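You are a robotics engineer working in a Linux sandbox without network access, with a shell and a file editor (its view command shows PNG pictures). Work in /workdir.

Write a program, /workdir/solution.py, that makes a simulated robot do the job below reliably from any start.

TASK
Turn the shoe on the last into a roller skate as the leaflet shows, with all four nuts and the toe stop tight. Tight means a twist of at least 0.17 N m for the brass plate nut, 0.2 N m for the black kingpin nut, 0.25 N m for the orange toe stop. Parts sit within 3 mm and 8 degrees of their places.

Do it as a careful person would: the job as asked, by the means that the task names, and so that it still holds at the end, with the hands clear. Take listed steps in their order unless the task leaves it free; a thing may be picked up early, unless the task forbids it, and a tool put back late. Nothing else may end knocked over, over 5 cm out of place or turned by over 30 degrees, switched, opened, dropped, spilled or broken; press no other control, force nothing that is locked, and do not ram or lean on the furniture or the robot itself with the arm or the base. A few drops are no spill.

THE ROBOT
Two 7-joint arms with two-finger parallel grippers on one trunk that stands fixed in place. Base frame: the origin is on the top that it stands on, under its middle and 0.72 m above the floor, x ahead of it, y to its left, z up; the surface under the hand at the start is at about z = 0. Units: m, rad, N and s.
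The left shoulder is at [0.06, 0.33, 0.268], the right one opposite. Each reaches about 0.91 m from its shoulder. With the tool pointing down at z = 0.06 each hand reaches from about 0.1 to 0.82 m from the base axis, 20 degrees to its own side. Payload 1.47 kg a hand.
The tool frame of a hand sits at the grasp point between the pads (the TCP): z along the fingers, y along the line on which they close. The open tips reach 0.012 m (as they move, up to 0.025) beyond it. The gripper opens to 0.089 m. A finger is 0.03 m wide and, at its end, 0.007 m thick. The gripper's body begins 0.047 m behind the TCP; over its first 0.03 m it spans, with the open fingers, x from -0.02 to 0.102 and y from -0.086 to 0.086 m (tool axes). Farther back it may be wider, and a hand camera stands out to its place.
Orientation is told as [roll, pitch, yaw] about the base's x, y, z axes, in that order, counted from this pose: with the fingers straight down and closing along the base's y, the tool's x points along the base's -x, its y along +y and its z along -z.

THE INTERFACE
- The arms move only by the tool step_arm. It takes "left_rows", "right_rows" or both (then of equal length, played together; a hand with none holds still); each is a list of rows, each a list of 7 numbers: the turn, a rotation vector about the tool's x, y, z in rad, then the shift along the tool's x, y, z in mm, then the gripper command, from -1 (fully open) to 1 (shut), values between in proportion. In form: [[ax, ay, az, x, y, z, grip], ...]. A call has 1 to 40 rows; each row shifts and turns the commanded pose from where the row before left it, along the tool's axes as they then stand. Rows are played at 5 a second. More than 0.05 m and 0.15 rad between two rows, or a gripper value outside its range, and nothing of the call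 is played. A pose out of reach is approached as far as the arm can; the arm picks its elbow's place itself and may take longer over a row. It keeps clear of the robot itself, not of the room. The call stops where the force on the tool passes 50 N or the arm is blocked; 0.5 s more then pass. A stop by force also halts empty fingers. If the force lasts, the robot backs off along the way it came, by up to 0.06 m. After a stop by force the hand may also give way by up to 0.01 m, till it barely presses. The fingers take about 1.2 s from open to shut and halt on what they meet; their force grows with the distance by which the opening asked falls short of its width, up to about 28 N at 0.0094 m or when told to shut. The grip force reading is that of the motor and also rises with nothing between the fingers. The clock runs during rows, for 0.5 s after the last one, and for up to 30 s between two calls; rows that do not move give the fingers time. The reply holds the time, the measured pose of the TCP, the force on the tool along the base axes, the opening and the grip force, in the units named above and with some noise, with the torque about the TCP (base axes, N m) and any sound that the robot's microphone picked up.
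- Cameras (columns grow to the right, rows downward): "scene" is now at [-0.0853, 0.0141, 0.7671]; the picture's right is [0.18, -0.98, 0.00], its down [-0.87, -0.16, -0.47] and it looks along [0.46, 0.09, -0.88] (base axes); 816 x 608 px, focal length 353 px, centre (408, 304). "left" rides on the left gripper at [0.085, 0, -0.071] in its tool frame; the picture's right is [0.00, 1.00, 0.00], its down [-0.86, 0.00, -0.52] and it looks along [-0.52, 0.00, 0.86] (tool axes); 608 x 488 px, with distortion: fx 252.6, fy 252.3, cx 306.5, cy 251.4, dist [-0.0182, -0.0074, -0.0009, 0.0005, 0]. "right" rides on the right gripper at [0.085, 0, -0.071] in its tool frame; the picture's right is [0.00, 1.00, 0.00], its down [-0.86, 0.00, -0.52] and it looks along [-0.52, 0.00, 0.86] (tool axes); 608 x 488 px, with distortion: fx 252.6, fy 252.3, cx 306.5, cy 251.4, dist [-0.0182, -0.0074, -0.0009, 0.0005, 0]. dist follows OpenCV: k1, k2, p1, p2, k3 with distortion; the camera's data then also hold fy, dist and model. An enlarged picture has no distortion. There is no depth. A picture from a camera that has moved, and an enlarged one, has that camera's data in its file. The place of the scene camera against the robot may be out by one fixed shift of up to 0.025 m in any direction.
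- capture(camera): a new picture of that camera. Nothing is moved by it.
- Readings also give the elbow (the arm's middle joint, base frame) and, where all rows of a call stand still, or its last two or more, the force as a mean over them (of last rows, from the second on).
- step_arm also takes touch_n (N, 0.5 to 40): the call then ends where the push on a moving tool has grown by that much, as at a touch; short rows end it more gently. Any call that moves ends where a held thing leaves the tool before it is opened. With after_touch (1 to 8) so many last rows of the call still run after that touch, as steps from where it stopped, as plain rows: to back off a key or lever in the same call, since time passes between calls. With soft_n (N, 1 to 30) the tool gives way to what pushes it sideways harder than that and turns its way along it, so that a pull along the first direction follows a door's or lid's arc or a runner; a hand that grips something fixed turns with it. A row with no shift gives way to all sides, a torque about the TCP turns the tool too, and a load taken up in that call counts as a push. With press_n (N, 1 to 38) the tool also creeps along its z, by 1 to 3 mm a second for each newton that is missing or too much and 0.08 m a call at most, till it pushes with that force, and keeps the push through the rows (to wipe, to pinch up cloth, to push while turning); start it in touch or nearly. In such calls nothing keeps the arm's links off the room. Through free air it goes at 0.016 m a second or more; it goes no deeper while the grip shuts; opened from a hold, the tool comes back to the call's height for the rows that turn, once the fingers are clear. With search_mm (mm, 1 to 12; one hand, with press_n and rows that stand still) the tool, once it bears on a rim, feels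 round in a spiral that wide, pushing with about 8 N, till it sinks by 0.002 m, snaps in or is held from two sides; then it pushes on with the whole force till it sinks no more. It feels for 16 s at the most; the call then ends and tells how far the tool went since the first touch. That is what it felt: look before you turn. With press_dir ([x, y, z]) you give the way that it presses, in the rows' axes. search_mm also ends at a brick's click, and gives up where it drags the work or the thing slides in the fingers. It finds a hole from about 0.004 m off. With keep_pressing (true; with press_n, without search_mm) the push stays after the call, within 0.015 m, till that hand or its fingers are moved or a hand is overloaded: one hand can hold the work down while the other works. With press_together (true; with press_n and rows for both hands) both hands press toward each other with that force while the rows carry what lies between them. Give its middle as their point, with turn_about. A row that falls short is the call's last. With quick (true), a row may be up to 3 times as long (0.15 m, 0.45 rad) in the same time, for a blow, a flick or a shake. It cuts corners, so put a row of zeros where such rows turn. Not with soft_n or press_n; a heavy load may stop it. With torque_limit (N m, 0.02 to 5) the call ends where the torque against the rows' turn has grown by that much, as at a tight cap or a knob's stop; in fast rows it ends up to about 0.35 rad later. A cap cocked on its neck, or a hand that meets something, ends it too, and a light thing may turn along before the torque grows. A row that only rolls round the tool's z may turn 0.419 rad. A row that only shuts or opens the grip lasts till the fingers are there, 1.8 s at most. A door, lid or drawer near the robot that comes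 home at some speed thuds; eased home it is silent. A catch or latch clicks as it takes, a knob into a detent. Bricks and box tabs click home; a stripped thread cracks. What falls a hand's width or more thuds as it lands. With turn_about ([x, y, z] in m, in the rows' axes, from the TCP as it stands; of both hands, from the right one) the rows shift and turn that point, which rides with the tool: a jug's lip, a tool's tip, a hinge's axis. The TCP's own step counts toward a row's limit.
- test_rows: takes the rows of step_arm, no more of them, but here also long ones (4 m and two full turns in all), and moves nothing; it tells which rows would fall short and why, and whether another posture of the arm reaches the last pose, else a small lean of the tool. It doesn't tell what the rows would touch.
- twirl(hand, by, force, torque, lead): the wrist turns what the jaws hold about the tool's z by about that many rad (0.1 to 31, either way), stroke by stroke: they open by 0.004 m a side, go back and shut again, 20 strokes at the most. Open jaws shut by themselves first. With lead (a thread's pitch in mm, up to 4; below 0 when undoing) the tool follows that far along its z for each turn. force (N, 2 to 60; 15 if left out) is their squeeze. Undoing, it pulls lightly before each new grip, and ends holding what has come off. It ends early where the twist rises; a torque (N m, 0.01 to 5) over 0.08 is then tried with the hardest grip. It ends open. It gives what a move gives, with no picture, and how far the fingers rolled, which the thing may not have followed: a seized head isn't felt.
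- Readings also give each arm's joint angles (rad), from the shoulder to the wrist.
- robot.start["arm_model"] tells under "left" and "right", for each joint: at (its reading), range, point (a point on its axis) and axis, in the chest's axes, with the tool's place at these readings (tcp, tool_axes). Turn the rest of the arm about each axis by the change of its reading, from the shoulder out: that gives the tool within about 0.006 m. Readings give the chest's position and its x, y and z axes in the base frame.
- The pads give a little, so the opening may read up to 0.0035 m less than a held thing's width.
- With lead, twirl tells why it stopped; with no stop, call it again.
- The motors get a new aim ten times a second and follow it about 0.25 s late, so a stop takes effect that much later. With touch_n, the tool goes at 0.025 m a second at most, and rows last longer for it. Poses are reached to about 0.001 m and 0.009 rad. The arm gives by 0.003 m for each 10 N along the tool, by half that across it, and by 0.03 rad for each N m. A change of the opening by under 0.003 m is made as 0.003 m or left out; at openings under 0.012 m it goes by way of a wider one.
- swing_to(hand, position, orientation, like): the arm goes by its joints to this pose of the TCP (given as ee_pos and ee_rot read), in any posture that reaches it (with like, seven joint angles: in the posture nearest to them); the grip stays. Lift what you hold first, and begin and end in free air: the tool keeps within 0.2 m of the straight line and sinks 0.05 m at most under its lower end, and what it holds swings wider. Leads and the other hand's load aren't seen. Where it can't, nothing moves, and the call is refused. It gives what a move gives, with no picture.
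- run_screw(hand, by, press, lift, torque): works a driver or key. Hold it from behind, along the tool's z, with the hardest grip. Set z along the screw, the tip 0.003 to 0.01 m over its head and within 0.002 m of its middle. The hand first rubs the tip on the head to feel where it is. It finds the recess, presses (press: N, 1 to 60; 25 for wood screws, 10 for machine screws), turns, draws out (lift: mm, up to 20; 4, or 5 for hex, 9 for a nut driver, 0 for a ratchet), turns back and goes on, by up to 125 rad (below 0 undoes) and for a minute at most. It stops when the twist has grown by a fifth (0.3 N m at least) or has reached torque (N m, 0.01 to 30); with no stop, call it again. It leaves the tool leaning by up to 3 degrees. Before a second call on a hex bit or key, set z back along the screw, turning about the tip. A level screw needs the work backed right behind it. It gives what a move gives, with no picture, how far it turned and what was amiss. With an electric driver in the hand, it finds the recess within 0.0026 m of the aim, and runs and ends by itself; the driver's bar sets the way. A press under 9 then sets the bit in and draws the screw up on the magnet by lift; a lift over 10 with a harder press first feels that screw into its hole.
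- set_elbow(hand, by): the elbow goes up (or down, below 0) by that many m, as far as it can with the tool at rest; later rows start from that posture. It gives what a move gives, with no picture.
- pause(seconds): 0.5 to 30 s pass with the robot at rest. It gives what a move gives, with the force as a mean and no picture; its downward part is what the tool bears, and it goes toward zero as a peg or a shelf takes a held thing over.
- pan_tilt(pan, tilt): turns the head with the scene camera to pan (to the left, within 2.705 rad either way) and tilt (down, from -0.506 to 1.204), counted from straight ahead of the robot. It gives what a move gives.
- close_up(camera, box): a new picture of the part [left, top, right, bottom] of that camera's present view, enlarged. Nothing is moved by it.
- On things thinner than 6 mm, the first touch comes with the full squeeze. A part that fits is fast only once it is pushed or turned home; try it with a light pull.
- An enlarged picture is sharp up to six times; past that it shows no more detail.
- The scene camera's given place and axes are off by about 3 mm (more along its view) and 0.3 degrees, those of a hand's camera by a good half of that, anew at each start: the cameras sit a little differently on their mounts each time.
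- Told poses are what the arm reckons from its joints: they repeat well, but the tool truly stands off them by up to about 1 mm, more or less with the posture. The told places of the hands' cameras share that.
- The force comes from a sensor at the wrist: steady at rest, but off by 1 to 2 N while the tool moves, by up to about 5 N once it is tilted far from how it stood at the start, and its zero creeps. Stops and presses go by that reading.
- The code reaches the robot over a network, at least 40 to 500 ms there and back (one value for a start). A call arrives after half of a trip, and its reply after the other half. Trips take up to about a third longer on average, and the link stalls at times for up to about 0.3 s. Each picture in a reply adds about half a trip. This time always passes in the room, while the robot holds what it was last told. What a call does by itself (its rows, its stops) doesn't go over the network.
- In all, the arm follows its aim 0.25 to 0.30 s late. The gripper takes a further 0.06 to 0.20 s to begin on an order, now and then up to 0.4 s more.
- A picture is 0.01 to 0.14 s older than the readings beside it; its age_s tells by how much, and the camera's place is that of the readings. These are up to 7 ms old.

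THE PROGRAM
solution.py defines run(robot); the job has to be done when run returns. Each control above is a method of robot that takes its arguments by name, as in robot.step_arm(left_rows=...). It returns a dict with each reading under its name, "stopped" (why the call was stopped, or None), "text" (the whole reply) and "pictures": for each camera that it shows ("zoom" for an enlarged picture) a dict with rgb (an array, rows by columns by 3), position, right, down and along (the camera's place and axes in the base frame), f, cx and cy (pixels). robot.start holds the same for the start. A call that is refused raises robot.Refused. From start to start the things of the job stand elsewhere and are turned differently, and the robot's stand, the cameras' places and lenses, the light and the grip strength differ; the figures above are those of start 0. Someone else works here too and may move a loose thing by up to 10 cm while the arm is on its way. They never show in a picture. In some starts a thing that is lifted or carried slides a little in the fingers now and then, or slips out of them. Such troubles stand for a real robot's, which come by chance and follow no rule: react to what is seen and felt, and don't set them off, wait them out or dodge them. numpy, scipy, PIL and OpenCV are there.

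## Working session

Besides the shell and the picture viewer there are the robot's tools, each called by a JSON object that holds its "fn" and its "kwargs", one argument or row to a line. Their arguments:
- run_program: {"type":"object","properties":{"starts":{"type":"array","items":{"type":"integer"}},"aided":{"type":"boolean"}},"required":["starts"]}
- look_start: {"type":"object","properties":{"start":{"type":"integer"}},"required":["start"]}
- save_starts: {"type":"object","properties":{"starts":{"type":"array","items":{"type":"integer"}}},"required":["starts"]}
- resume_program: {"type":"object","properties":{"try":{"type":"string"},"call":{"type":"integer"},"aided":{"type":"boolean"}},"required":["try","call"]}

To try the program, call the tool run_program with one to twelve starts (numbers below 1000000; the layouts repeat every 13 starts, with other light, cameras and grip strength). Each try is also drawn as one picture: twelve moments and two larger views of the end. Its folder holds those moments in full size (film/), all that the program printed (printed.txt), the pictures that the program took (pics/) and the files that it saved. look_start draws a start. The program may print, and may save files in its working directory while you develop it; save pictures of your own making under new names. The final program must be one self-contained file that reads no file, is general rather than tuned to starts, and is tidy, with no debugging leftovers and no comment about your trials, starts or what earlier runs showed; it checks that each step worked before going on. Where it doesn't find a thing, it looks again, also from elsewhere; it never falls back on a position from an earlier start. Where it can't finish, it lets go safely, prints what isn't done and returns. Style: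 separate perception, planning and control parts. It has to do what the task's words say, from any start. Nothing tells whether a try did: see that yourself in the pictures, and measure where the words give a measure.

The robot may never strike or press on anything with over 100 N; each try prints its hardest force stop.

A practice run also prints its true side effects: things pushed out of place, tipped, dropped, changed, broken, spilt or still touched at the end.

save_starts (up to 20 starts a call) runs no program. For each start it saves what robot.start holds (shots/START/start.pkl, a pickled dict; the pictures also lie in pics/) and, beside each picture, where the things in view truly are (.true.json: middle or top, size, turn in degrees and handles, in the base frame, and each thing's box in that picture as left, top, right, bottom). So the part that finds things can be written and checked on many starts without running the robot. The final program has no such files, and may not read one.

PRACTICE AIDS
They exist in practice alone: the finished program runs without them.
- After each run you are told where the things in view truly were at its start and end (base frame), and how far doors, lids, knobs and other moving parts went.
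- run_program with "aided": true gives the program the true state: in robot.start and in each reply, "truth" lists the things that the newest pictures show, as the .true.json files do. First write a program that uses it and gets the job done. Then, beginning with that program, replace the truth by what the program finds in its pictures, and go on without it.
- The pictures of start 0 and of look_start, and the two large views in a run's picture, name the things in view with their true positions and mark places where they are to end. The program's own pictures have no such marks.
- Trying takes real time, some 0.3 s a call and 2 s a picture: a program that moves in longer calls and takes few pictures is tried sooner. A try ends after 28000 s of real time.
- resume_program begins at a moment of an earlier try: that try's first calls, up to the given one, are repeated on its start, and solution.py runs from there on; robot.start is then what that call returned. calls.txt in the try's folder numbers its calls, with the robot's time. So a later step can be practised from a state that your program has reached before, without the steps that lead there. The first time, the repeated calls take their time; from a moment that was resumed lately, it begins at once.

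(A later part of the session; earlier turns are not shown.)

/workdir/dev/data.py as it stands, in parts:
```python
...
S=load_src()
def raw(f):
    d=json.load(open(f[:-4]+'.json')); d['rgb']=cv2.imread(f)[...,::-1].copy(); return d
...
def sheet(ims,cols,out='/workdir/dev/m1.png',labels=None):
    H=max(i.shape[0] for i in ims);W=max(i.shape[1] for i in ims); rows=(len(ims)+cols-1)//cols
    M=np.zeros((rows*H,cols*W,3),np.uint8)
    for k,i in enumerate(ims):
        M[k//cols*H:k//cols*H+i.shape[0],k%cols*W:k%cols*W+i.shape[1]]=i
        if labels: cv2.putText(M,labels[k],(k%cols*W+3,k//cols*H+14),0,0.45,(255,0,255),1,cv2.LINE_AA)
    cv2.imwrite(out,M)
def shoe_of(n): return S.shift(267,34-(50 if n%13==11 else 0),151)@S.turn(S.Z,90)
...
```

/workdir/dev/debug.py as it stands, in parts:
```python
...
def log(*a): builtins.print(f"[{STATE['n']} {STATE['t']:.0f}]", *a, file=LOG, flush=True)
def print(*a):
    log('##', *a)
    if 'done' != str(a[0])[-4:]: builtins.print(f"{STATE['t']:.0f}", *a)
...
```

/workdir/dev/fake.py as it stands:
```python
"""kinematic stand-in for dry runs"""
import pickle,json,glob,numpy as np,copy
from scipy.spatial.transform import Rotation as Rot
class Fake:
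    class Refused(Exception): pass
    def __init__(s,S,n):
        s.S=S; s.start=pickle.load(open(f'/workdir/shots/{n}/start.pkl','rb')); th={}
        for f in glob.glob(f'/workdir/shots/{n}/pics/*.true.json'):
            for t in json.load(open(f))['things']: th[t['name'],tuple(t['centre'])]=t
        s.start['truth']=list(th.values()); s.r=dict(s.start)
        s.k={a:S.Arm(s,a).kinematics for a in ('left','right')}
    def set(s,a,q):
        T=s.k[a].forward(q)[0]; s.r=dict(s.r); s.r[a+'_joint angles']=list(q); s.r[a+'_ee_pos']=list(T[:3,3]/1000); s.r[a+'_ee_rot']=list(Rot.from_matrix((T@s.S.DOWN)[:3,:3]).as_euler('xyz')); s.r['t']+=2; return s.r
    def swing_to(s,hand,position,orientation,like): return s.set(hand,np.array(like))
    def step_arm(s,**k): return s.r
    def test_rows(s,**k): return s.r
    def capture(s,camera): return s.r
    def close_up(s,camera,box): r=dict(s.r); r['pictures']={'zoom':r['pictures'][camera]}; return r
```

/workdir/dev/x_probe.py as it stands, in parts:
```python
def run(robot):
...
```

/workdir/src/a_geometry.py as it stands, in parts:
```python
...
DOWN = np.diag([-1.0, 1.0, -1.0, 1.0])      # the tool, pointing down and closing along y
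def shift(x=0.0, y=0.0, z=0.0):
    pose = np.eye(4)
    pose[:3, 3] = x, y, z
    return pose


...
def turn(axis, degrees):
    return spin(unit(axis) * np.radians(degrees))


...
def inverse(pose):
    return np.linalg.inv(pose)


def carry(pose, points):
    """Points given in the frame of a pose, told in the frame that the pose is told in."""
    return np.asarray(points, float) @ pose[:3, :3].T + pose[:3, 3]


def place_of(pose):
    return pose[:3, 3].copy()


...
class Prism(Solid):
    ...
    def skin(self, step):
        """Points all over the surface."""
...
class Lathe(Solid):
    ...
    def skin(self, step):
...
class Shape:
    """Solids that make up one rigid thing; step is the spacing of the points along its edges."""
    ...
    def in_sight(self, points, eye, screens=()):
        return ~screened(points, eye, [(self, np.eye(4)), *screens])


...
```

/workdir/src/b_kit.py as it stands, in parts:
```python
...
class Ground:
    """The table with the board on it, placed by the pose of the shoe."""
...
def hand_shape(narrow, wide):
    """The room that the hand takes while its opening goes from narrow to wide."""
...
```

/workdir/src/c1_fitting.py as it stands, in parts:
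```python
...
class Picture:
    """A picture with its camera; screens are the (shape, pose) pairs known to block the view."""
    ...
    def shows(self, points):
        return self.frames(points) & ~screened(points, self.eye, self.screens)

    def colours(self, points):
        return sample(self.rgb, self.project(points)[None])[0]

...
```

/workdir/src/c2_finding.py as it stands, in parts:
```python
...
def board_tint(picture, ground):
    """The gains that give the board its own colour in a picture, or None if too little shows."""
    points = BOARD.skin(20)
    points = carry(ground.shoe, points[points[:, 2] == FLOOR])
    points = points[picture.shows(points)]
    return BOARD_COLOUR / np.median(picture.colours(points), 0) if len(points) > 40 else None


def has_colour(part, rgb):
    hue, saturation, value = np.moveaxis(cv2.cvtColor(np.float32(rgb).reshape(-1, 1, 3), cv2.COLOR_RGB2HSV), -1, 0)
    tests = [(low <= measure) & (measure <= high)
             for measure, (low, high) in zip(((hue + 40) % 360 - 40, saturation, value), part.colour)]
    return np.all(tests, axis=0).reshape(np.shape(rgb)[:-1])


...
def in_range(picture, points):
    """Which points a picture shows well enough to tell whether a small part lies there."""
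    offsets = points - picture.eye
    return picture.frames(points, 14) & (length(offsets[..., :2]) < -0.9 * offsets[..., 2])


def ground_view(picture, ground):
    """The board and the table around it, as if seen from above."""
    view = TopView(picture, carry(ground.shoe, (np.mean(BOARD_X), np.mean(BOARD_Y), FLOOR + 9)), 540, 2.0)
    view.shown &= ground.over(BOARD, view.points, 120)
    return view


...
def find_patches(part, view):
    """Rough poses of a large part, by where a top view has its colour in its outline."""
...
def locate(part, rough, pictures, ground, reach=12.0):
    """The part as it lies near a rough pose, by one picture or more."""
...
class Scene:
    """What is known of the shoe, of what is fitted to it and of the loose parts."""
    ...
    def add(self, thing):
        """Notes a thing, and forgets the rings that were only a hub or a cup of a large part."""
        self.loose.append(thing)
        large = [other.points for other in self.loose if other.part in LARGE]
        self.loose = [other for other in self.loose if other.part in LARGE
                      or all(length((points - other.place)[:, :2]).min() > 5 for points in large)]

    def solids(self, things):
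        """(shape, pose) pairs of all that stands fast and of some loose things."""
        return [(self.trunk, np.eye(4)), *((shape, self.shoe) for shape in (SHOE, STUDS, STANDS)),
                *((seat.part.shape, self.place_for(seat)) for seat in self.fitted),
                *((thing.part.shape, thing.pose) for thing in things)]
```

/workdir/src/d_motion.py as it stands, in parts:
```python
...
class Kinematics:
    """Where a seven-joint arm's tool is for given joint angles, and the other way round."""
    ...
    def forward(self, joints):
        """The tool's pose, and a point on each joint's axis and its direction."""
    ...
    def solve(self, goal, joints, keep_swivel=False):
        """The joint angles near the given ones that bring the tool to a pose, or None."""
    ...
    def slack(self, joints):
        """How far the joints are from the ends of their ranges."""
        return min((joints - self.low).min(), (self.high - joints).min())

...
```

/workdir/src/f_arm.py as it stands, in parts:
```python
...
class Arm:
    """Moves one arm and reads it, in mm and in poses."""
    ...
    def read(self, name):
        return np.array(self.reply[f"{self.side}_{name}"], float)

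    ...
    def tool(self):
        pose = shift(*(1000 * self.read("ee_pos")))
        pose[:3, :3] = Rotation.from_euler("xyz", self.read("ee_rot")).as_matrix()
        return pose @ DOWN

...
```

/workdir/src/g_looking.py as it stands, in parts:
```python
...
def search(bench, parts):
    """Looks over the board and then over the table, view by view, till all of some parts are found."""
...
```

```bash
cd /workdir; cat dev/data.py dev/t_plan.py; sed -n 700,716p runs/015_start37/log.txt | cut -c1-250
```

```text
"""offline access to the data set"""
import glob,json,cv2,numpy as np,types,sys,time,pickle,os
def load_src():
    S=types.ModuleType('S'); sys.modules['S']=S
    for f in sorted(glob.glob('/workdir/src/*.py')): exec(compile(open(f).read(),f,'exec'),S.__dict__)
    return S
S=load_src()
def raw(f):
    d=json.load(open(f[:-4]+'.json')); d['rgb']=cv2.imread(f)[...,::-1].copy(); return d
STARTS=[13,14,15,16,17,18,19,20,21,22,24,25]
def entries(n):
    m=json.load(open(f'/workdir/runs/013_start{n}/meta.json'))
    fs=sorted(f for f in glob.glob(f'/workdir/runs/013_start{n}/pics/*.png') if not f.split('/')[-1].startswith('000'))
    assert len(fs)==len(m)
    for e,f in zip(m,fs): e['file']=f; e['tool']=np.array(e['tool']); e['start']=n
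    return m
CAL=pickle.load(open('/workdir/dev/cal.pkl','rb')) if os.path.exists('/workdir/dev/cal.pkl') else {}
TINT={}
def tint(n,side):
    if (n,side) not in TINT: TINT[n,side]=1.0; TINT[n,side]=S.board_tint(pic([e for e in entries(n) if e['side']==side and e['tag']=='shoe'][0]),S.Ground(shoe_of(n)))
    return TINT[n,side]
def pic(e,cal=True,screens=True):
    if e['cam']=='scene': return S.Picture(raw(e['file']))
    err=CAL.get((e['start'],e['side']),{'e':np.zeros(3)})['e'] if cal else np.zeros(3)
    w=round(e['w'])
    return S.Picture(raw(e['file']),e['tool'][:3,:3]@err,tint(e['start'],e['side']),[(S.hand_shape(w,w),e['tool'])]+([] if e['tag']=='studs' else [(S.SHOE,shoe_of(e['start']))]) if screens else [])
def draw(p,things,crop=None,size=400,col=(0,0,255)):
    im=np.clip(p.rgb[...,::-1],0,255).astype(np.uint8).copy()
    uv=[p.project(S.carry(T,p.edges_of(sh,T)[0])) for sh,T in things]
    al=np.concatenate(uv) if uv else np.zeros((0,2))
    if crop and len(al):
        c=(al.min(0)+al.max(0))/2; h=(al.max(0)-al.min(0)).max()/2*crop
        k=size/(2*h); M=np.array([[k,0,size/2-k*c[0]],[0,k,size/2-k*c[1]]]); im=cv2.warpAffine(im,M,(size,size),flags=cv2.INTER_CUBIC); al=al@M[:,:2].T+M[:,2]
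    for u in al: cv2.circle(im,(int(u[0]*8),int(u[1]*8)),7,col,-1,cv2.LINE_AA,3)
    return im
def sheet(ims,cols,out='/workdir/dev/m1.png',labels=None):
    H=max(i.shape[0] for i in ims);W=max(i.shape[1] for i in ims); rows=(len(ims)+cols-1)//cols
    M=np.zeros((rows*H,cols*W,3),np.uint8)
    for k,i in enumerate(ims):
        M[k//cols*H:k//cols*H+i.shape[0],k%cols*W:k%cols*W+i.shape[1]]=i
        if labels: cv2.putText(M,labels[k],(k%cols*W+3,k//cols*H+14),0,0.45,(255,0,255),1,cv2.LINE_AA)
    cv2.imwrite(out,M)
def shoe_of(n): return S.shift(267,34-(50 if n%13==11 else 0),151)@S.turn(S.Z,90)
NAMES={'brass plate nut':'BRASS','red truck cushion':'RED','white truck cushion':'WHITE','cushion retainer':'RETAINER','black kingpin nut':'BLACK','green toe spacer':'GREEN','orange toe stop':'TOE_STOP','skate truck':'TRUCK','blue skate plate':'PLATE'}
def groups(n):
    """per part: (truth, wide entry, zoom entries)"""
    out=[]
    for e in entries(n):
        if e['tag'] in NAMES:
            if e['cam']!='zoom': out.append([None,e,[]])
            else: out[-1][2].append(e)
    for g in out:
        e=g[2][0]; p=pic(e)
        c=[t for t in e['truth'] if t['name']==e['tag']]
        if c: g[0]=min(c,key=lambda t:np.linalg.norm(p.project(np.array(t['centre'])*1000)-p.size/2))
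    return [g for g in out if g[0] is not None and np.linalg.norm(pic(g[2][0]).project(np.array(g[0]['centre'])*1000)-(304,244))<200]
from data import *
from fake import Fake
np.set_printoptions(precision=1,suppress=True,linewidth=190)
F='/workdir/dev/poses.pkl'
if not os.path.exists(F):
    P={}
    for n in STARTS:
        g=S.Ground(shoe_of(n)); P[n]=[]
        for t,w,zs in groups(n):
            part=getattr(S,NAMES[t['name']]); c=np.array(t['centre'])*1000
            rough=S.shift(*c)@S.turn(S.Z,0 if part in S.ROUND else t['yaw'])
            th=S.locate(part,rough,[pic(e) for e in zs],g)
            P[n].append((NAMES[t['name']],th.pose,th.quality))
    pickle.dump(P,open(F,'wb'))
P=pickle.load(open(F,'rb'))
only=[int(a) for a in sys.argv[1:]] or STARTS
for n in only:
    r=Fake(S,n%13); arms=[S.Arm(r,s) for s in ('left','right')]
    sc=S.Scene(shoe_of(n),[a.kinematics.shoulder for a in arms]); sc.loose=[S.Thing(getattr(S,k),T,q) for k,T,q in P[n]]
    print('LAYOUT',n%13,len(sc.loose))
    for seat in S.LEAFLET:
        if not sc.lying(seat.part): sc.fitted.append(seat); continue
        th=sc.lying(seat.part)[0]; out=[]; t0=time.time()
        for a in sorted(arms,key=lambda a:abs(a.kinematics.shoulder[1]-th.place[1])):
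            room=S.Room(a.kinematics,sc.ground,sc.solids([x for x in sc.loose if x is not th]))
            q=a.kinematics.raised(a.kinematics.posture(S.shift(*th.place[:2],320)@S.DOWN) if 0 else S.parking(a.kinematics),320)
            g=S.best_grasp(room,th,seat,sc.place_for(seat),q)
            if g is None: out.append(a.side+' none'); continue
            s=next(S.seatings(room,seat,sc.place_for(seat),g.load,q),None)
            d='direct' if s else 'put' if next(S.put_downs(room,g.load,th.place),None) else 'STUCK'
            hand=S.hand_shape(round(th.part.width),round(g.opening))
            out.append(f"{a.side[0]} c{g.cost:.1f} tilt{S.tilt_of(g.tool@S.DOWN):.0f} lean{S.tilt_of(S.inverse(g.load.pose)@S.DOWN):.0f} at{g.load.place} op{g.opening:.0f} gap{room.clearance(hand.solids,g.tool):.1f} {d}"+(f" sg{room.clearance(S.hand_shape(round(th.part.width),round(th.part.width+6)).solids,s[0]):.1f}" if s else ''))
            if g.cost<5: break
        if len(out)>1 or S.tilt_of(th.pose)>1 and th.part is not S.TRUCK or n==only[0] or g.cost>2.5: print(' ',seat.name[:14],th.place,f'{S.tilt_of(th.pose):.0f}',' | '.join(out),f'{time.time()-t0:.1f}s')
        sc.loose.remove(th); sc.fitted.append(seat)
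[536 824] ## red cushion at the toe: there is no way to take the red cushion
[537 830]   . swing r 0  [ 231.5 -575.8  319.6] [  0.  -0. 125.] F [ 0.1  1.1 -0.3] Tz -0.02 w 35.6 j7 0.01 
[538 834]   . swing l 0  [261.  361.6 116.1] [ 0.  0. 40.] F [-0.2 -0.1  0.4] Tz -0.01 w 29.9 j7 -2.59 
[539 834]   . capture 
[540 834]   . close_up [233, 41, 369, 150]
[540 834] identify 5 at [196.6 307.3  17. ] x1 -> red cushion [197.2 307.4  17. ] tilt 0 hd 0 q 0.83 ERR [1.2 0.4 0. ] true tilt 0 yaw 35.0 cpu 0.2
[540 834] best_grasp L red cushion c 12.5 at [198.8 310.1  42.5] tilt 30 lean 30 held [-10.    0.   23.6] op 36 cpu 9.4
[540 834] best_grasp R red cushion c 3.0 at [193.8 313.3  39.8] tilt 8 lean 8 held [-10.    0.   21.6] op 36 cpu 3.7
[541 852]   . swing l 0  [232.3 575.7 320.1] [   0.    0. -125.] F [-0.1 -0.3  0.4] Tz -0.02 w 29.9 j7 0.0 
[542 852]   . swing_to REFUSED it found no way there; nothing moved
[543 853]   . swing r 0  [ 231.1 -576.1  319.9] [  0.   0. 124.] F [0.3 1.  0.1] Tz -0.02 w 35.6 j7 0.01 
[544 853]   . swing_to REFUSED it found no way there; nothing moved
[545 858]   . swing r 0  [203.  211.1 320.2] [  0.   0. -60.] F [0.3 0.9 0.4] Tz -0.02 w 35.6 j7 -0.77 
[546 858]   . swing_to REFUSED it found no way there; nothing moved
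[547 861]   . swing r 0  [199.  212.6 319.9] [ 0. -0. 40.] F [0.4 1.  0. ] Tz -0.02 w 35.6 j7 -2.51 
[548 862]   . swing r 0  [284.8 251.1 266.2] [-3.  2.  0.] F [-0.9  1.4 12.7] Tz -0.03 w 36.0 j7 -1.91 stopped (left hand): the arm was blocked (arm near the other arm); the commanded pose is n the left upper arm leant on something, up to 5 N stops s
[548 862] ## red cushion at the toe: the right arm was stopped on its way
```

```bash
cd /workdir; cat > dev/t_k.py <<'EOF'
import pickle,glob
exec(''.join(open(f).read() for f in sorted(glob.glob('src/*.py'))))
np.set_printoptions(precision=2,suppress=True,linewidth=200)
st=pickle.load(open('shots/0/start.pkl','rb'))
chest = shift(*(1000 * np.array(st["chest position"])))
K=Kinematics(st['arm_model']['left'],chest)
print(K.low,K.high); print(K.points); print(K.axes)
for r in (230,210,190,170,150):
  for sw in (0,0.3,0.6,0.9,1.2,1.5,2.0,2.5,3.0):
    goal=shift(60,330,38)@turn(Z,-30)@shift(r)@turn(Z,180)@DOWN
    bearing=K.bearing(carry(goal,(0,0,-240)))
    j=K.solve(goal,[K.sense*bearing-sw,-0.3,sw,2.4,0,1.0,0],keep_swivel=True)
    if j is not None: print(r,sw,j,round(K.slack(j),2),K.forward(j)[1][[3,5]].round().tolist())
EOF
python3 dev/t_k.py
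```

```text
[-3.05 -2.02 -3.05 -0.05 -3.05 -1.66 -3.05] [3.05 2.06 3.05 3.16 3.05 3.11 3.05]
[[ 60.  330.1 267.7]
 [ 60.  330.1 267.7]
 [  2.6 408.4 544.2]
 [ 42.4 378.5 560.9]
 [310.2 175.5 662.7]
 [310.2 175.5 662.7]
 [369.9 128.2 565.8]]
[[ 0.    0.   -1.  ]
 [ 0.81  0.59  0.  ]
 [ 0.2  -0.27 -0.94]
 [ 0.62  0.78 -0.09]
 [-0.78  0.62 -0.07]
 [ 0.62  0.78 -0.  ]
 [-0.    0.    1.  ]]
230 0 [ 0.52 -0.4   0.    3.09 -0.    0.46  0.  ] 0.07 [[2.0, 364.0, 558.0], [193.0, 253.0, 285.0]]
230 0.3 [ 0.32 -0.41  0.3   3.08  0.27  0.47 -0.17] 0.08 [[-13.0, 338.0, 556.0], [188.0, 242.0, 285.0]]
230 0.6 [ 0.1  -0.45  0.6   3.07  0.52  0.51 -0.34] 0.09 [[-31.0, 310.0, 551.0], [184.0, 229.0, 285.0]]
230 0.9 [-0.12 -0.53  0.9   3.04  0.78  0.6  -0.51] 0.12 [[-54.0, 274.0, 537.0], [183.0, 216.0, 285.0]]
230 1.2 [-0.36 -0.74  1.2   3.    1.07  0.8  -0.7 ] 0.15 [[-95.0, 219.0, 496.0], [184.0, 201.0, 285.0]]
230 1.5 [-0.59 -1.69  1.5   2.95  1.52  1.7  -0.92] 0.2 [[-153.0, 125.0, 236.0], [189.0, 185.0, 285.0]]
230 2.0 [-1.78  0.68  2.    3.01 -1.01  0.74  0.66] 0.15 [[72.0, 504.0, 509.0], [231.0, 286.0, 285.0]]
230 2.5 [-2.16  0.46  2.5   3.06 -0.56  0.52  0.36] 0.09 [[35.0, 423.0, 549.0], [211.0, 274.0, 285.0]]
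230 3.0 [-2.52  0.41  3.    3.09 -0.13  0.46  0.08] 0.05 [[9.0, 376.0, 557.0], [197.0, 258.0, 285.0]]
210 0 [ 0.52 -0.51  0.    3.16 -0.    0.5   0.  ] 0.0 [[-24.0, 379.0, 549.0], [176.0, 263.0, 285.0]]
210 0.3 [ 0.35 -0.52  0.3   3.15  0.3   0.51 -0.18] 0.01 [[-41.0, 350.0, 547.0], [170.0, 250.0, 285.0]]
210 0.6 [ 0.15 -0.56  0.6   3.13  0.59  0.57 -0.36] 0.03 [[-61.0, 319.0, 539.0], [167.0, 237.0, 285.0]]
210 0.9 [-0.06 -0.65  0.9   3.1   0.86  0.67 -0.54] 0.06 [[-88.0, 280.0, 521.0], [166.0, 224.0, 285.0]]
210 1.2 [-0.29 -0.89  1.2   3.06  1.14  0.92 -0.72] 0.09 [[-132.0, 222.0, 468.0], [167.0, 210.0, 285.0]]
210 1.5 [-0.49 -1.71  1.5   3.03  1.52  1.71 -0.89] 0.13 [[-173.0, 148.0, 232.0], [171.0, 198.0, 285.0]]
210 2.0 [-1.85  0.82  2.    3.07 -1.09  0.85  0.68] 0.09 [[51.0, 535.0, 484.0], [215.0, 296.0, 285.0]]
210 2.5 [-2.22  0.56  2.5   3.13 -0.63  0.58  0.39] 0.03 [[12.0, 446.0, 538.0], [195.0, 285.0, 285.0]]
210 3.0 [-2.53  0.51  3.    3.15 -0.15  0.5   0.09] 0.0 [[-16.0, 392.0, 549.0], [180.0, 269.0, 285.0]]
190 1.2 [-0.2  -1.04  1.2   3.13  1.19  1.04 -0.71] 0.03 [[-168.0, 234.0, 433.0], [150.0, 221.0, 285.0]]
190 1.5 [-0.37 -1.72  1.5   3.1   1.51  1.73 -0.85] 0.06 [[-192.0, 178.0, 227.0], [152.0, 211.0, 285.0]]
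190 2.0 [-1.94  0.97  2.    3.14 -1.14  0.97  0.68] 0.02 [[23.0, 561.0, 452.0], [197.0, 306.0, 285.0]]
```

```bash
cd /workdir; cat > dev/runs.py <<'EOF'
"""offline access to the pictures of logged runs"""
from data import *
import re
np.set_printoptions(precision=1,suppress=True,linewidth=190)
from fake import Fake
_A={s:S.Arm(Fake(S,0),s) for s in ('left','right')}
def vec(s): return np.array([float(x) for x in s.split()])
def parse(run):
    """list of picture records, each with the identify lines that followed it"""
    n=int(run.split('start')[1]); d=f'/workdir/runs/{run}'
    fs=sorted((f for f in glob.glob(d+'/pics/*.png') if not f.split('/')[-1].startswith('000')),key=lambda f:int(f.split('/')[-1].split('_')[0]))
    recs=[]; side=None; tool={}; w={'left':89,'right':89}; cam={'left':np.zeros(3),'right':np.zeros(3)}; done=0
    for line in open(d+'/log.txt'):
        m=re.match(r'\[(\d+) (\d+)\]\s+(.*)',line)
        if not m: continue
        c,t,rest=int(m[1]),int(m[2]),m[3]
        k=re.match(r'\. (swing|step_) ([lr]) \d+ [^\[]*\[([^\]]*)\] \[([^\]]*)\].* w ([\d.]+)',rest)
        if k:
            side={'l':'left','r':'right'}[k[2]]; T=S.shift(*vec(k[3])); T[:3,:3]=S.Rotation.from_euler('xyz',vec(k[4]),degrees=True).as_matrix(); tool[side]=T@S.DOWN; w[side]=float(k[5])
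        elif rest.startswith(('. capture','. close_up')):
            recs.append(dict(call=c,t=t,side=side,tool=tool.get(side),w=w[side] if side else 89,cam=cam[side].copy() if side else 0,wide='capture' in rest,ids=[],run=run,n=n,done=done))
        elif rest.startswith('calibrate'): cam[side]=vec(re.search(r'cam \[([^\]]*)\]',rest)[1])
        elif rest.startswith(('identify','find_')) and recs: recs[-1]['ids'].append(rest)
        elif rest.endswith(': done'): done+=1
    # pictures also come with moves; keep those of the same kind in order
    zs=[f for f in fs if 'zoom' in f]; k=0
    for r in recs:
        if not r['wide']: r['file']=zs[k]; k+=1
    assert k==len(zs),(k,len(zs))
    ws=[f for f in fs if 'zoom' not in f]; k=0
    for r in recs:
        if r['wide']: r['file']=ws[k]; k+=1
    assert k==len(ws),(k,len(ws))
    tints={}
    for r in recs:
        if r['wide'] and r['side'] and r['side'] not in tints:
            r['tint']=1.0; t=S.board_tint(picture(r),S.Ground(shoe_of(n))); tints[r['side']]=1.0 if t is None else t
        r['tint']=tints.get(r['side'],1.0)
    return recs
def picture(r,more=()):
    w=round(r['w']); sc=S.Scene(shoe_of(r['n']),[a.kinematics.shoulder for a in _A.values()])
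    return S.Picture(raw(r['file']),r['tool'][:3,:3]@r['cam'],r['tint'],[(S.hand_shape(w,w),r['tool']),*sc.solids([]),*more])
EOF
cd dev; python3 -c "
from runs import *
R=parse('015_start32'); ims=[];lab=[]
for r in R:
    if r['call'] in (73,96,102,104,116,118,128,148,158,100,124,150): ims.append(cv2.resize(cv2.imread(r['file']),(400,321))); lab.append(str(r['call'])+' '+r['ids'][0].split('->')[1][:45])
sheet(ims,4,'v1.png',lab)
"
```

```text
Traceback (most recent call last):
  File "<string>", line 5, in <module>
    if r['call'] in (73,96,102,104,116,118,128,148,158,100,124,150): ims.append(cv2.resize(cv2.imread(r['file']),(400,321))); lab.append(str(r['call'])+' '+r['ids'][0].split('->')[1][:45])
                                                                                                                                                            ~~~~~~~~^^^
IndexError: list index out of range
```

View /workdir/dev/v1.png

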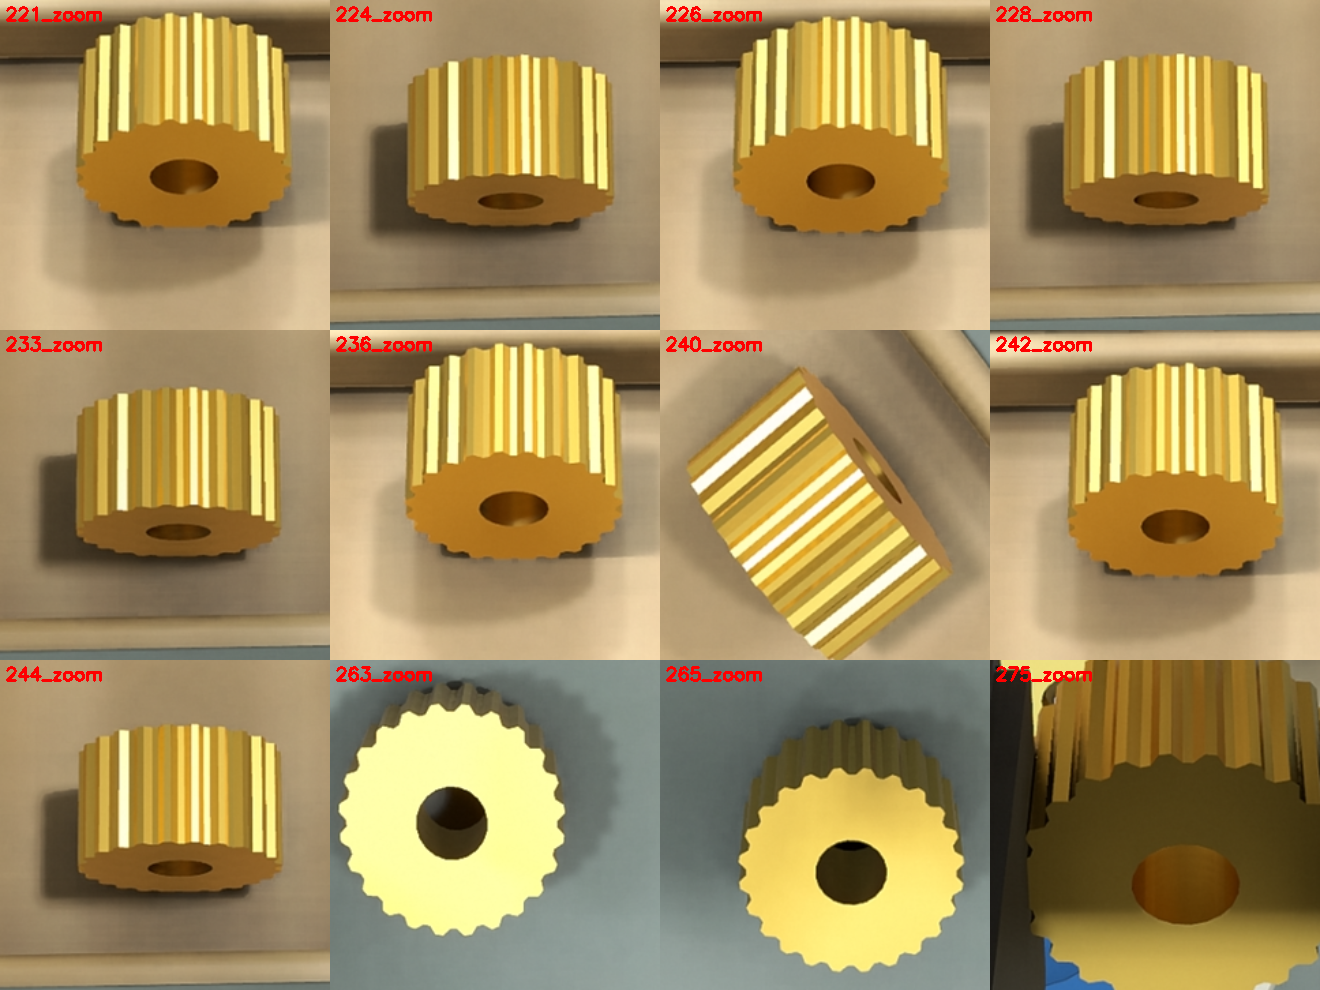

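```bash
cd /workdir/dev; python3 -c "
from runs import *
R=parse('015_start32'); ims=[];lab=[]
for r in R:
    if r['call'] in (44,59,63,64,73,74,80,93,99,62,78,94): ims.append(cv2.resize(cv2.imread(r['file']),(400,321))); lab.append(str(r['call'])+' '+r['ids'][0].split('->')[1][:45])
sheet(ims,4,'v1.png',lab)
R=parse('015_start30'); ims=[];lab=[]
for r in R:
    if r['wide'] and 50<r['t']<135 : ims.append(cv2.resize(cv2.imread(r['file']),(456,366))); lab.append(str(r['call'])+' '+str(r['tool'][:3,3]))
sheet(ims[:12],3,'v2.png',lab)
"
```

```text
(no output)
```

View /workdir/dev/v1.png

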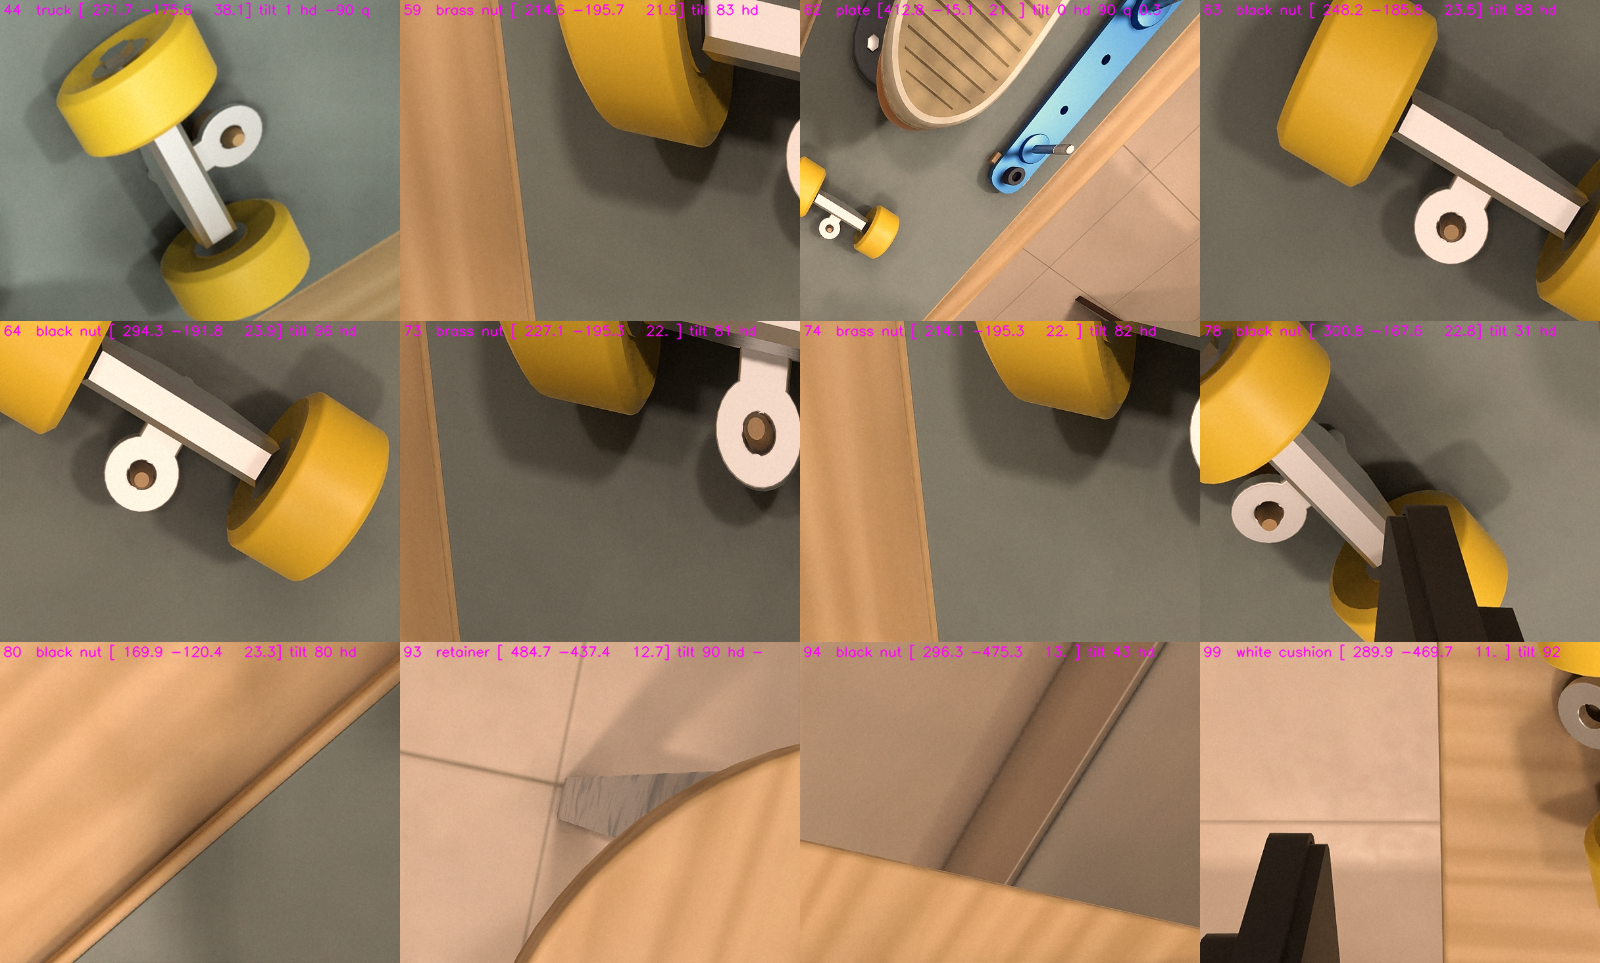

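View /workdir/dev/v2.png

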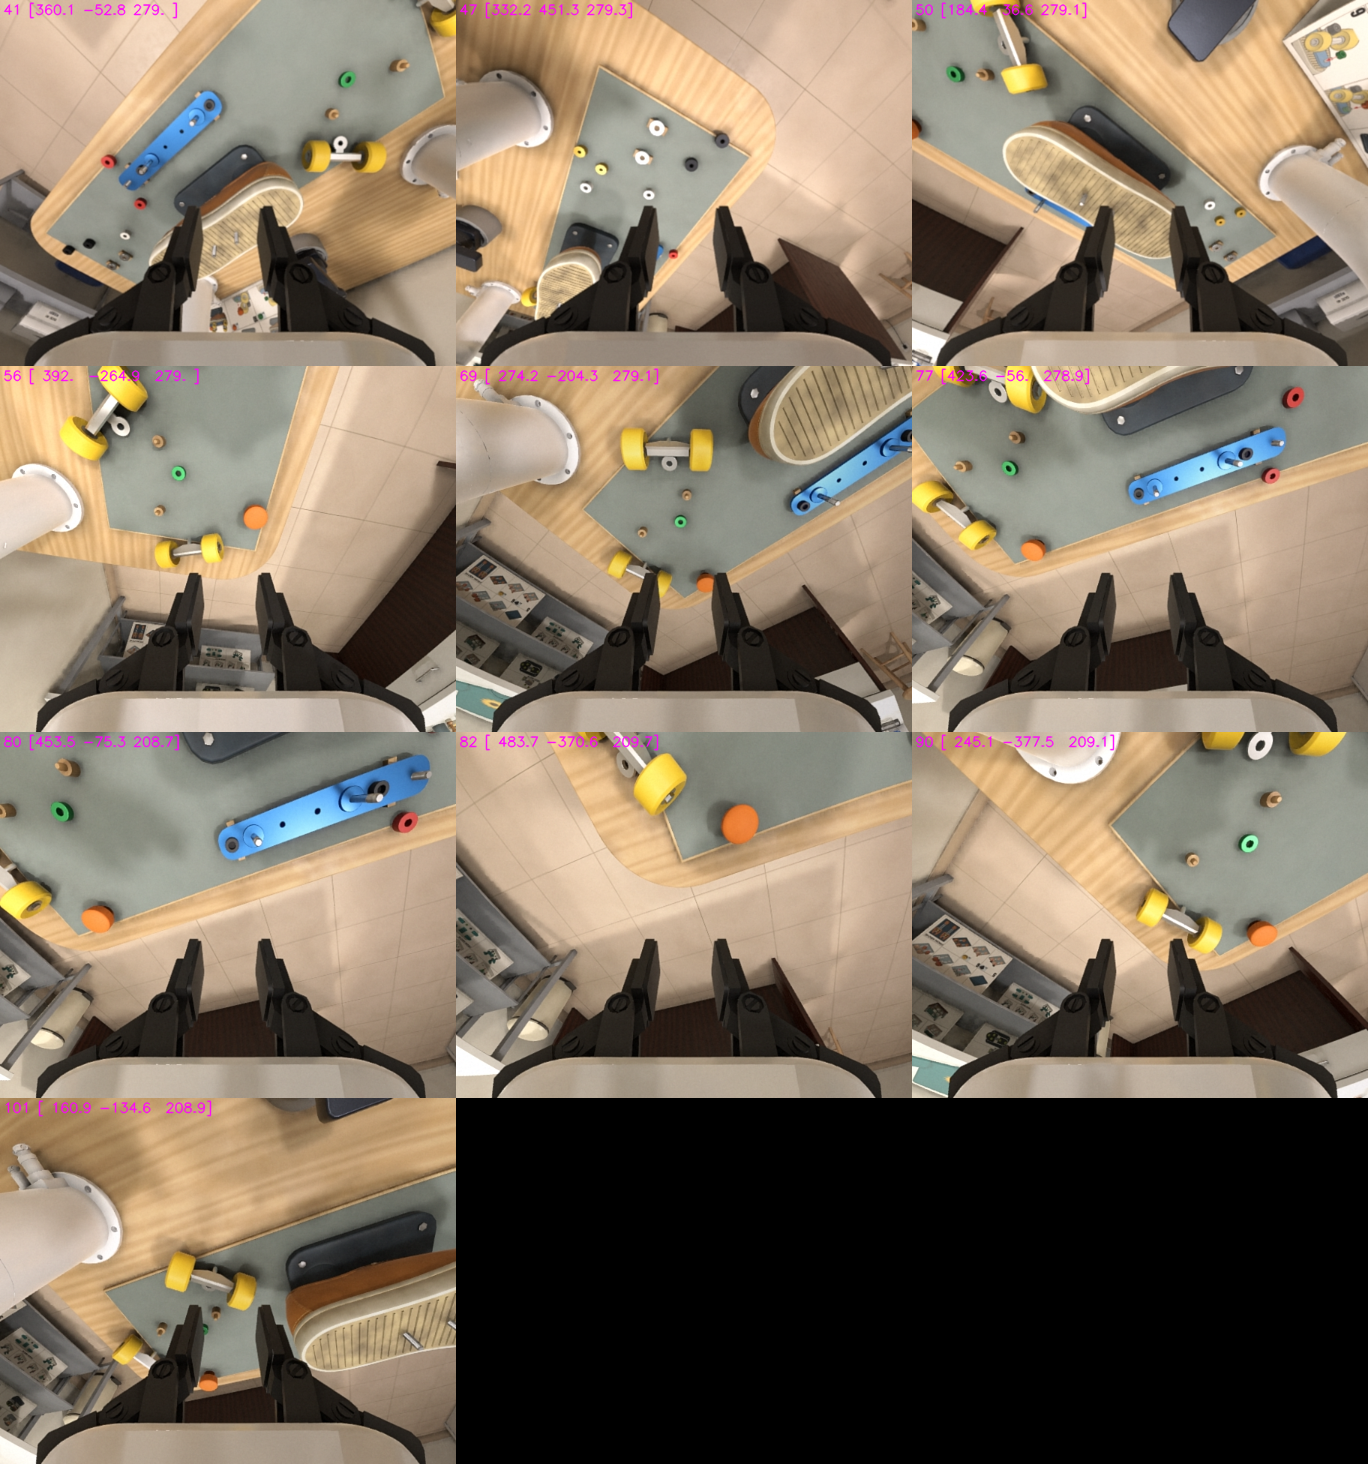

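```bash
cd /workdir/dev; cat > t_patch.py <<'EOF'
from runs import *
R=parse('015_start30'); g=S.Ground(shoe_of(30)); ims=[]
for r in R:
    if r['wide'] and r['call'] in (56,90,77):
        p=picture(r); v=S.ground_view(p,g); print(r['call'],r['tint'],[S.place_of(h) for h in S.find_patches(S.TRUCK,v)])
        m=S.has_colour(S.TRUCK,v.rgb)&v.shown
        im=np.clip(v.rgb[...,::-1],0,255).astype(np.uint8).copy(); im2=im.copy(); im2[m]=(255,0,255)
        ims+= [cv2.resize(i[20:260,180:420],(480,480)) for i in (im,im2)]
sheet(ims,4,'v1.png')
EOF
python3 t_patch.py
```

```text
56 [0.8 0.9 1. ] [array([ 193., -178.,   20.])]
77 [0.8 0.9 1. ] []
90 [0.8 0.9 1. ] [array([ 339., -382.,   20.])]
```

View /workdir/dev/v1.png

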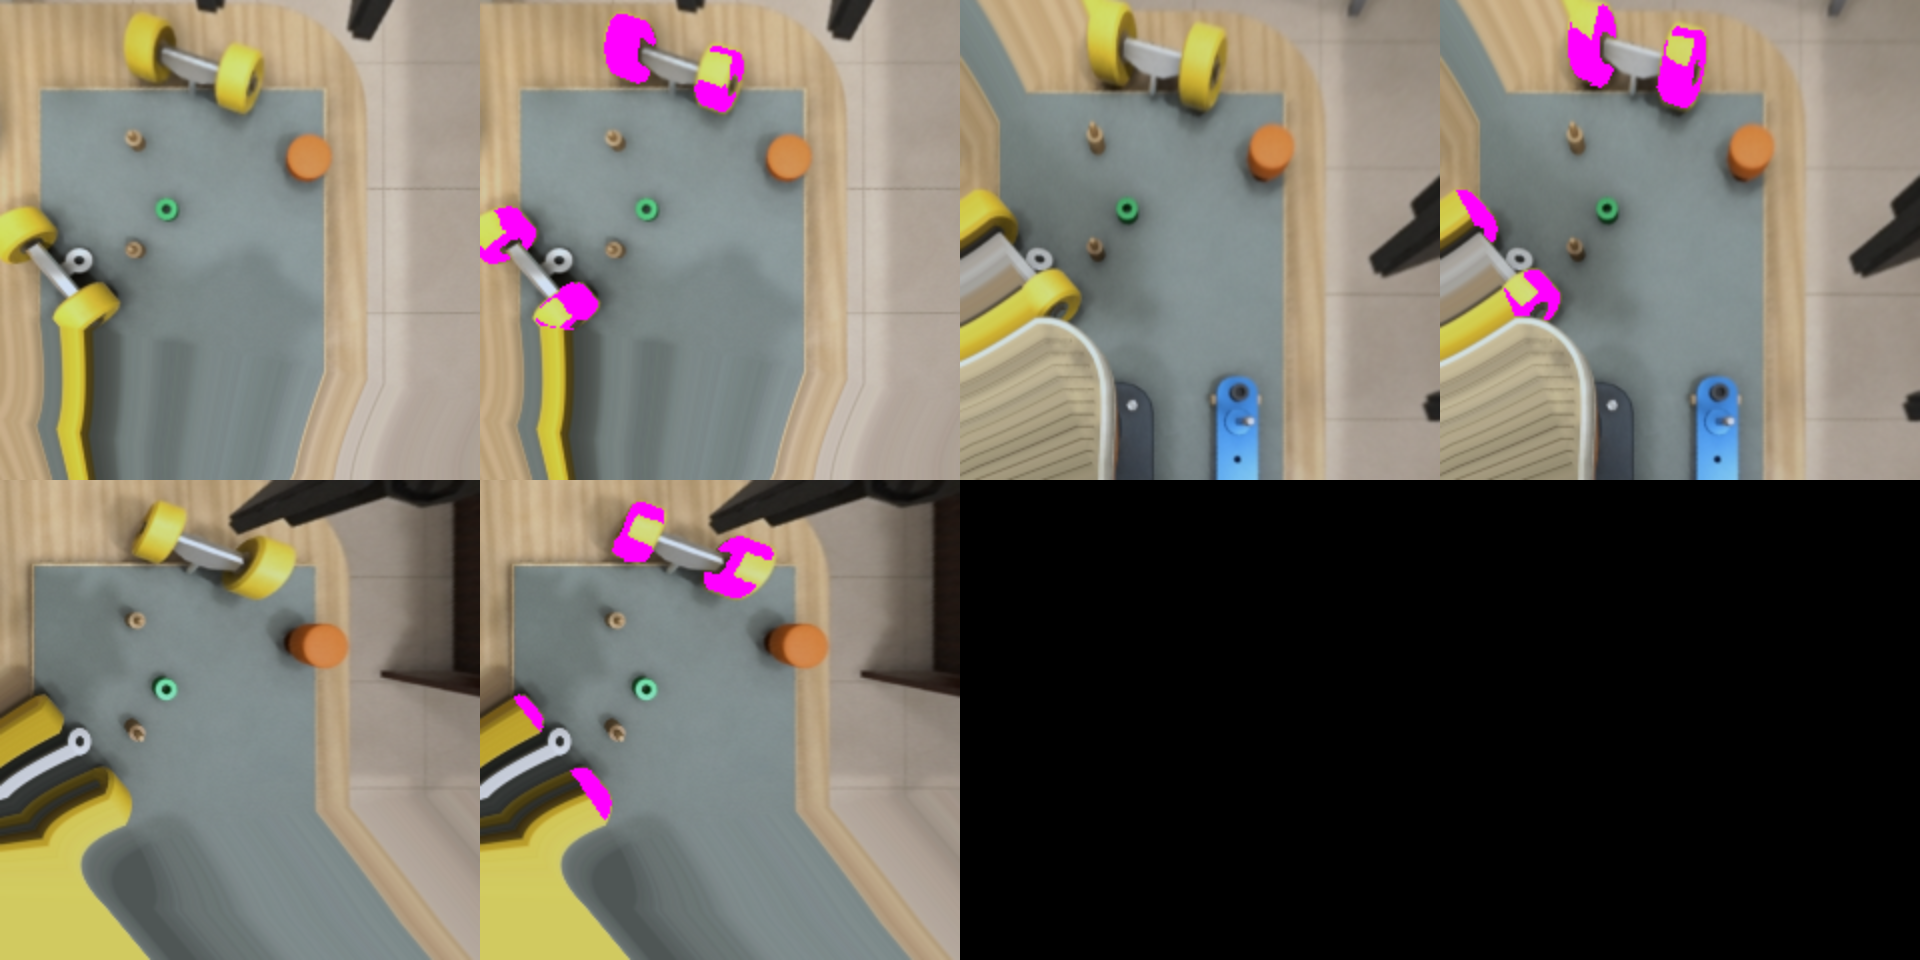

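```bash
cd /workdir/dev; cat > t_col.py <<'EOF'
from runs import *
P=pickle.load(open('poses.pkl','rb')); LP={n%13:v for n,v in P.items()}
RUNS=[f'015_start{n}' for n in (26,27,28,29,30,31,32,33,34,35,37,38)]
ALL={r:parse(r) for r in RUNS}; pickle.dump(ALL,open('recs015.pkl','wb'))
for run,R in ALL.items():
    n=R[0]['n']; H={}
    for r in R:
        if r['wide'] and r['done']==0 and r['t']>40:
            p=picture(r)
            for k,T,q in LP[n%13]:
                if k in ('TRUCK','TOE_STOP','PLATE'):
                    part=getattr(S,k); sh=S.Shape(*part.shape.solids[:2]) if k!='PLATE' else S.Shape(part.shape.solids[0])
                    pts=sh.skin[::7]
                    if k=='TRUCK': pts=pts[np.hypot(pts[:,0],pts[:,2])>26]
                    pts=S.carry(T,pts[part.shape.in_sight(pts,S.carry(S.inverse(T),p.eye))]); pts=pts[p.shows(pts)&S.in_range(p,pts)]
                    if len(pts): H.setdefault(k,[]).append(p.colours(pts))
            t=np.array([(x,y,0.) for x in (140,150,485) for y in range(-150,200,20)]); t=t[p.shows(t)&S.in_range(p,t)]
            if len(t): H.setdefault('table',[]).append(p.colours(t))
    out=[]
    for k in ('TRUCK','TOE_STOP','PLATE','table'):
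        hsv=cv2.cvtColor(np.concatenate(H[k])[None],cv2.COLOR_RGB2HSV)[0]
        out.append(f"{k[:5]} h{np.percentile(hsv[:,0],[15,50,95]).round()} s{(100*np.percentile(hsv[:,1],[15,50,95])).round()}")
    print(n,' '.join(out))
EOF
python3 t_col.py
```

```text
26 TRUCK h[45. 48. 51.] s[47. 64. 76.] TOE_S h[21. 24. 25.] s[53. 71. 79.] PLATE h[199. 210. 215.] s[12. 46. 73.] table h[29. 30. 33.] s[28. 31. 37.]
27 TRUCK h[47. 49. 55.] s[52. 64. 76.] TOE_S h[22. 25. 27.] s[55. 70. 75.] PLATE h[169. 211. 214.] s[ 9. 48. 71.] table h[33. 34. 36.] s[28. 31. 36.]
28 TRUCK h[47. 48. 52.] s[48. 67. 77.] TOE_S h[22. 25. 28.] s[51. 70. 82.] PLATE h[188. 210. 215.] s[ 9. 51. 71.] table h[31. 32. 34.] s[27. 30. 34.]
29 TRUCK h[45. 47. 48.] s[53. 69. 76.] TOE_S h[22. 23. 25.] s[52. 73. 80.] PLATE h[188. 212. 217.] s[10. 50. 73.] table h[29. 30. 33.] s[29. 31. 35.]
30 TRUCK h[46. 50. 65.] s[49. 65. 77.] TOE_S h[23. 25. 29.] s[54. 68. 84.] PLATE h[209. 212. 214.] s[43. 66. 71.] table h[34. 35. 39.] s[26. 30. 35.]
31 TRUCK h[45. 47. 49.] s[55. 68. 77.] TOE_S h[22. 23. 25.] s[45. 74. 83.] PLATE h[193. 213. 216.] s[10. 49. 72.] table h[31. 32. 33.] s[29. 32. 37.]
32 TRUCK h[46. 49. 53.] s[51. 67. 78.] TOE_S h[24. 26. 28.] s[58. 73. 86.] PLATE h[210. 213. 216.] s[46. 65. 72.] table h[33. 34. 36.] s[24. 30. 35.]
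33 TRUCK h[47. 50. 60.] s[45. 63. 76.] TOE_S h[24. 26. 29.] s[49. 68. 80.] PLATE h[188. 210. 215.] s[10. 54. 71.] table h[34. 35. 39.] s[25. 29. 34.]
34 TRUCK h[45. 47. 49.] s[48. 69. 76.] TOE_S h[21. 22. 25.] s[56. 75. 89.] PLATE h[191. 213. 215.] s[10. 59. 73.] table h[30. 32. 33.] s[28. 32. 36.]
35 TRUCK h[46. 47. 50.] s[53. 68. 76.] TOE_S h[22. 23. 24.] s[54. 73. 79.] PLATE h[198. 213. 216.] s[11. 46. 72.] table h[31. 32. 34.] s[27. 30. 36.]
37 TRUCK h[47. 49. 59.] s[46. 63. 77.] TOE_S h[24. 26. 27.] s[62. 71. 79.] PLATE h[171. 210. 215.] s[ 9. 48. 73.] table h[33. 34. 36.] s[27. 29. 34.]
38 TRUCK h[47. 48. 53.] s[53. 66. 76.] TOE_S h[24. 26. 27.] s[51. 68. 74.] PLATE h[176. 208. 215.] s[ 9. 35. 71.] table h[32. 33. 35.] s[27. 30. 34.]
```

```bash
cd /workdir/dev; cat > t_cred.py <<'EOF'
from runs import *
ALL=pickle.load(open('recs015.pkl','rb'))
PART={p.name:p for p in (*S.RINGS,*S.LARGE)}
D=[]; seen=set()
for run,R in ALL.items():
    n=R[0]['n']; g=S.Ground(shoe_of(n))
    for r in R:
        for l in r['ids']:
            m=re.match(r'identify (\d) at \[([^\]]*)\] x1 -> ([a-z ]+) \[([^\]]*)\] tilt (\d+) hd \S+ q ([\d.]+) (?:ERR \[([^\]]*)\])?',l)
            if not m or PART[m[3]] not in S.RINGS: continue
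            key=(n,m[3],tuple((vec(m[4])/4).round()),tuple((r['tool'][:3,3]/20).round()))
            if key in seen: continue
            seen.add(key)
            part=PART[m[3]]; p=picture(r); th=S.locate(part,S.shift(*vec(m[2])),[p],g,9)
            real=m[7] is not None and np.linalg.norm(vec(m[7]))<6
            D.append(dict(rec=r,part=m[3],pose=th.pose,q=th.quality,real=real,rough=vec(m[2]),q0=float(m[6])))
pickle.dump(D,open('cred.pkl','wb')); print(len(D),sum(d['real'] for d in D))
EOF
time python3 t_cred.py
```

```text
433 208
real	1m30.968s
user	1m27.055s
sys	0m1.131s
```

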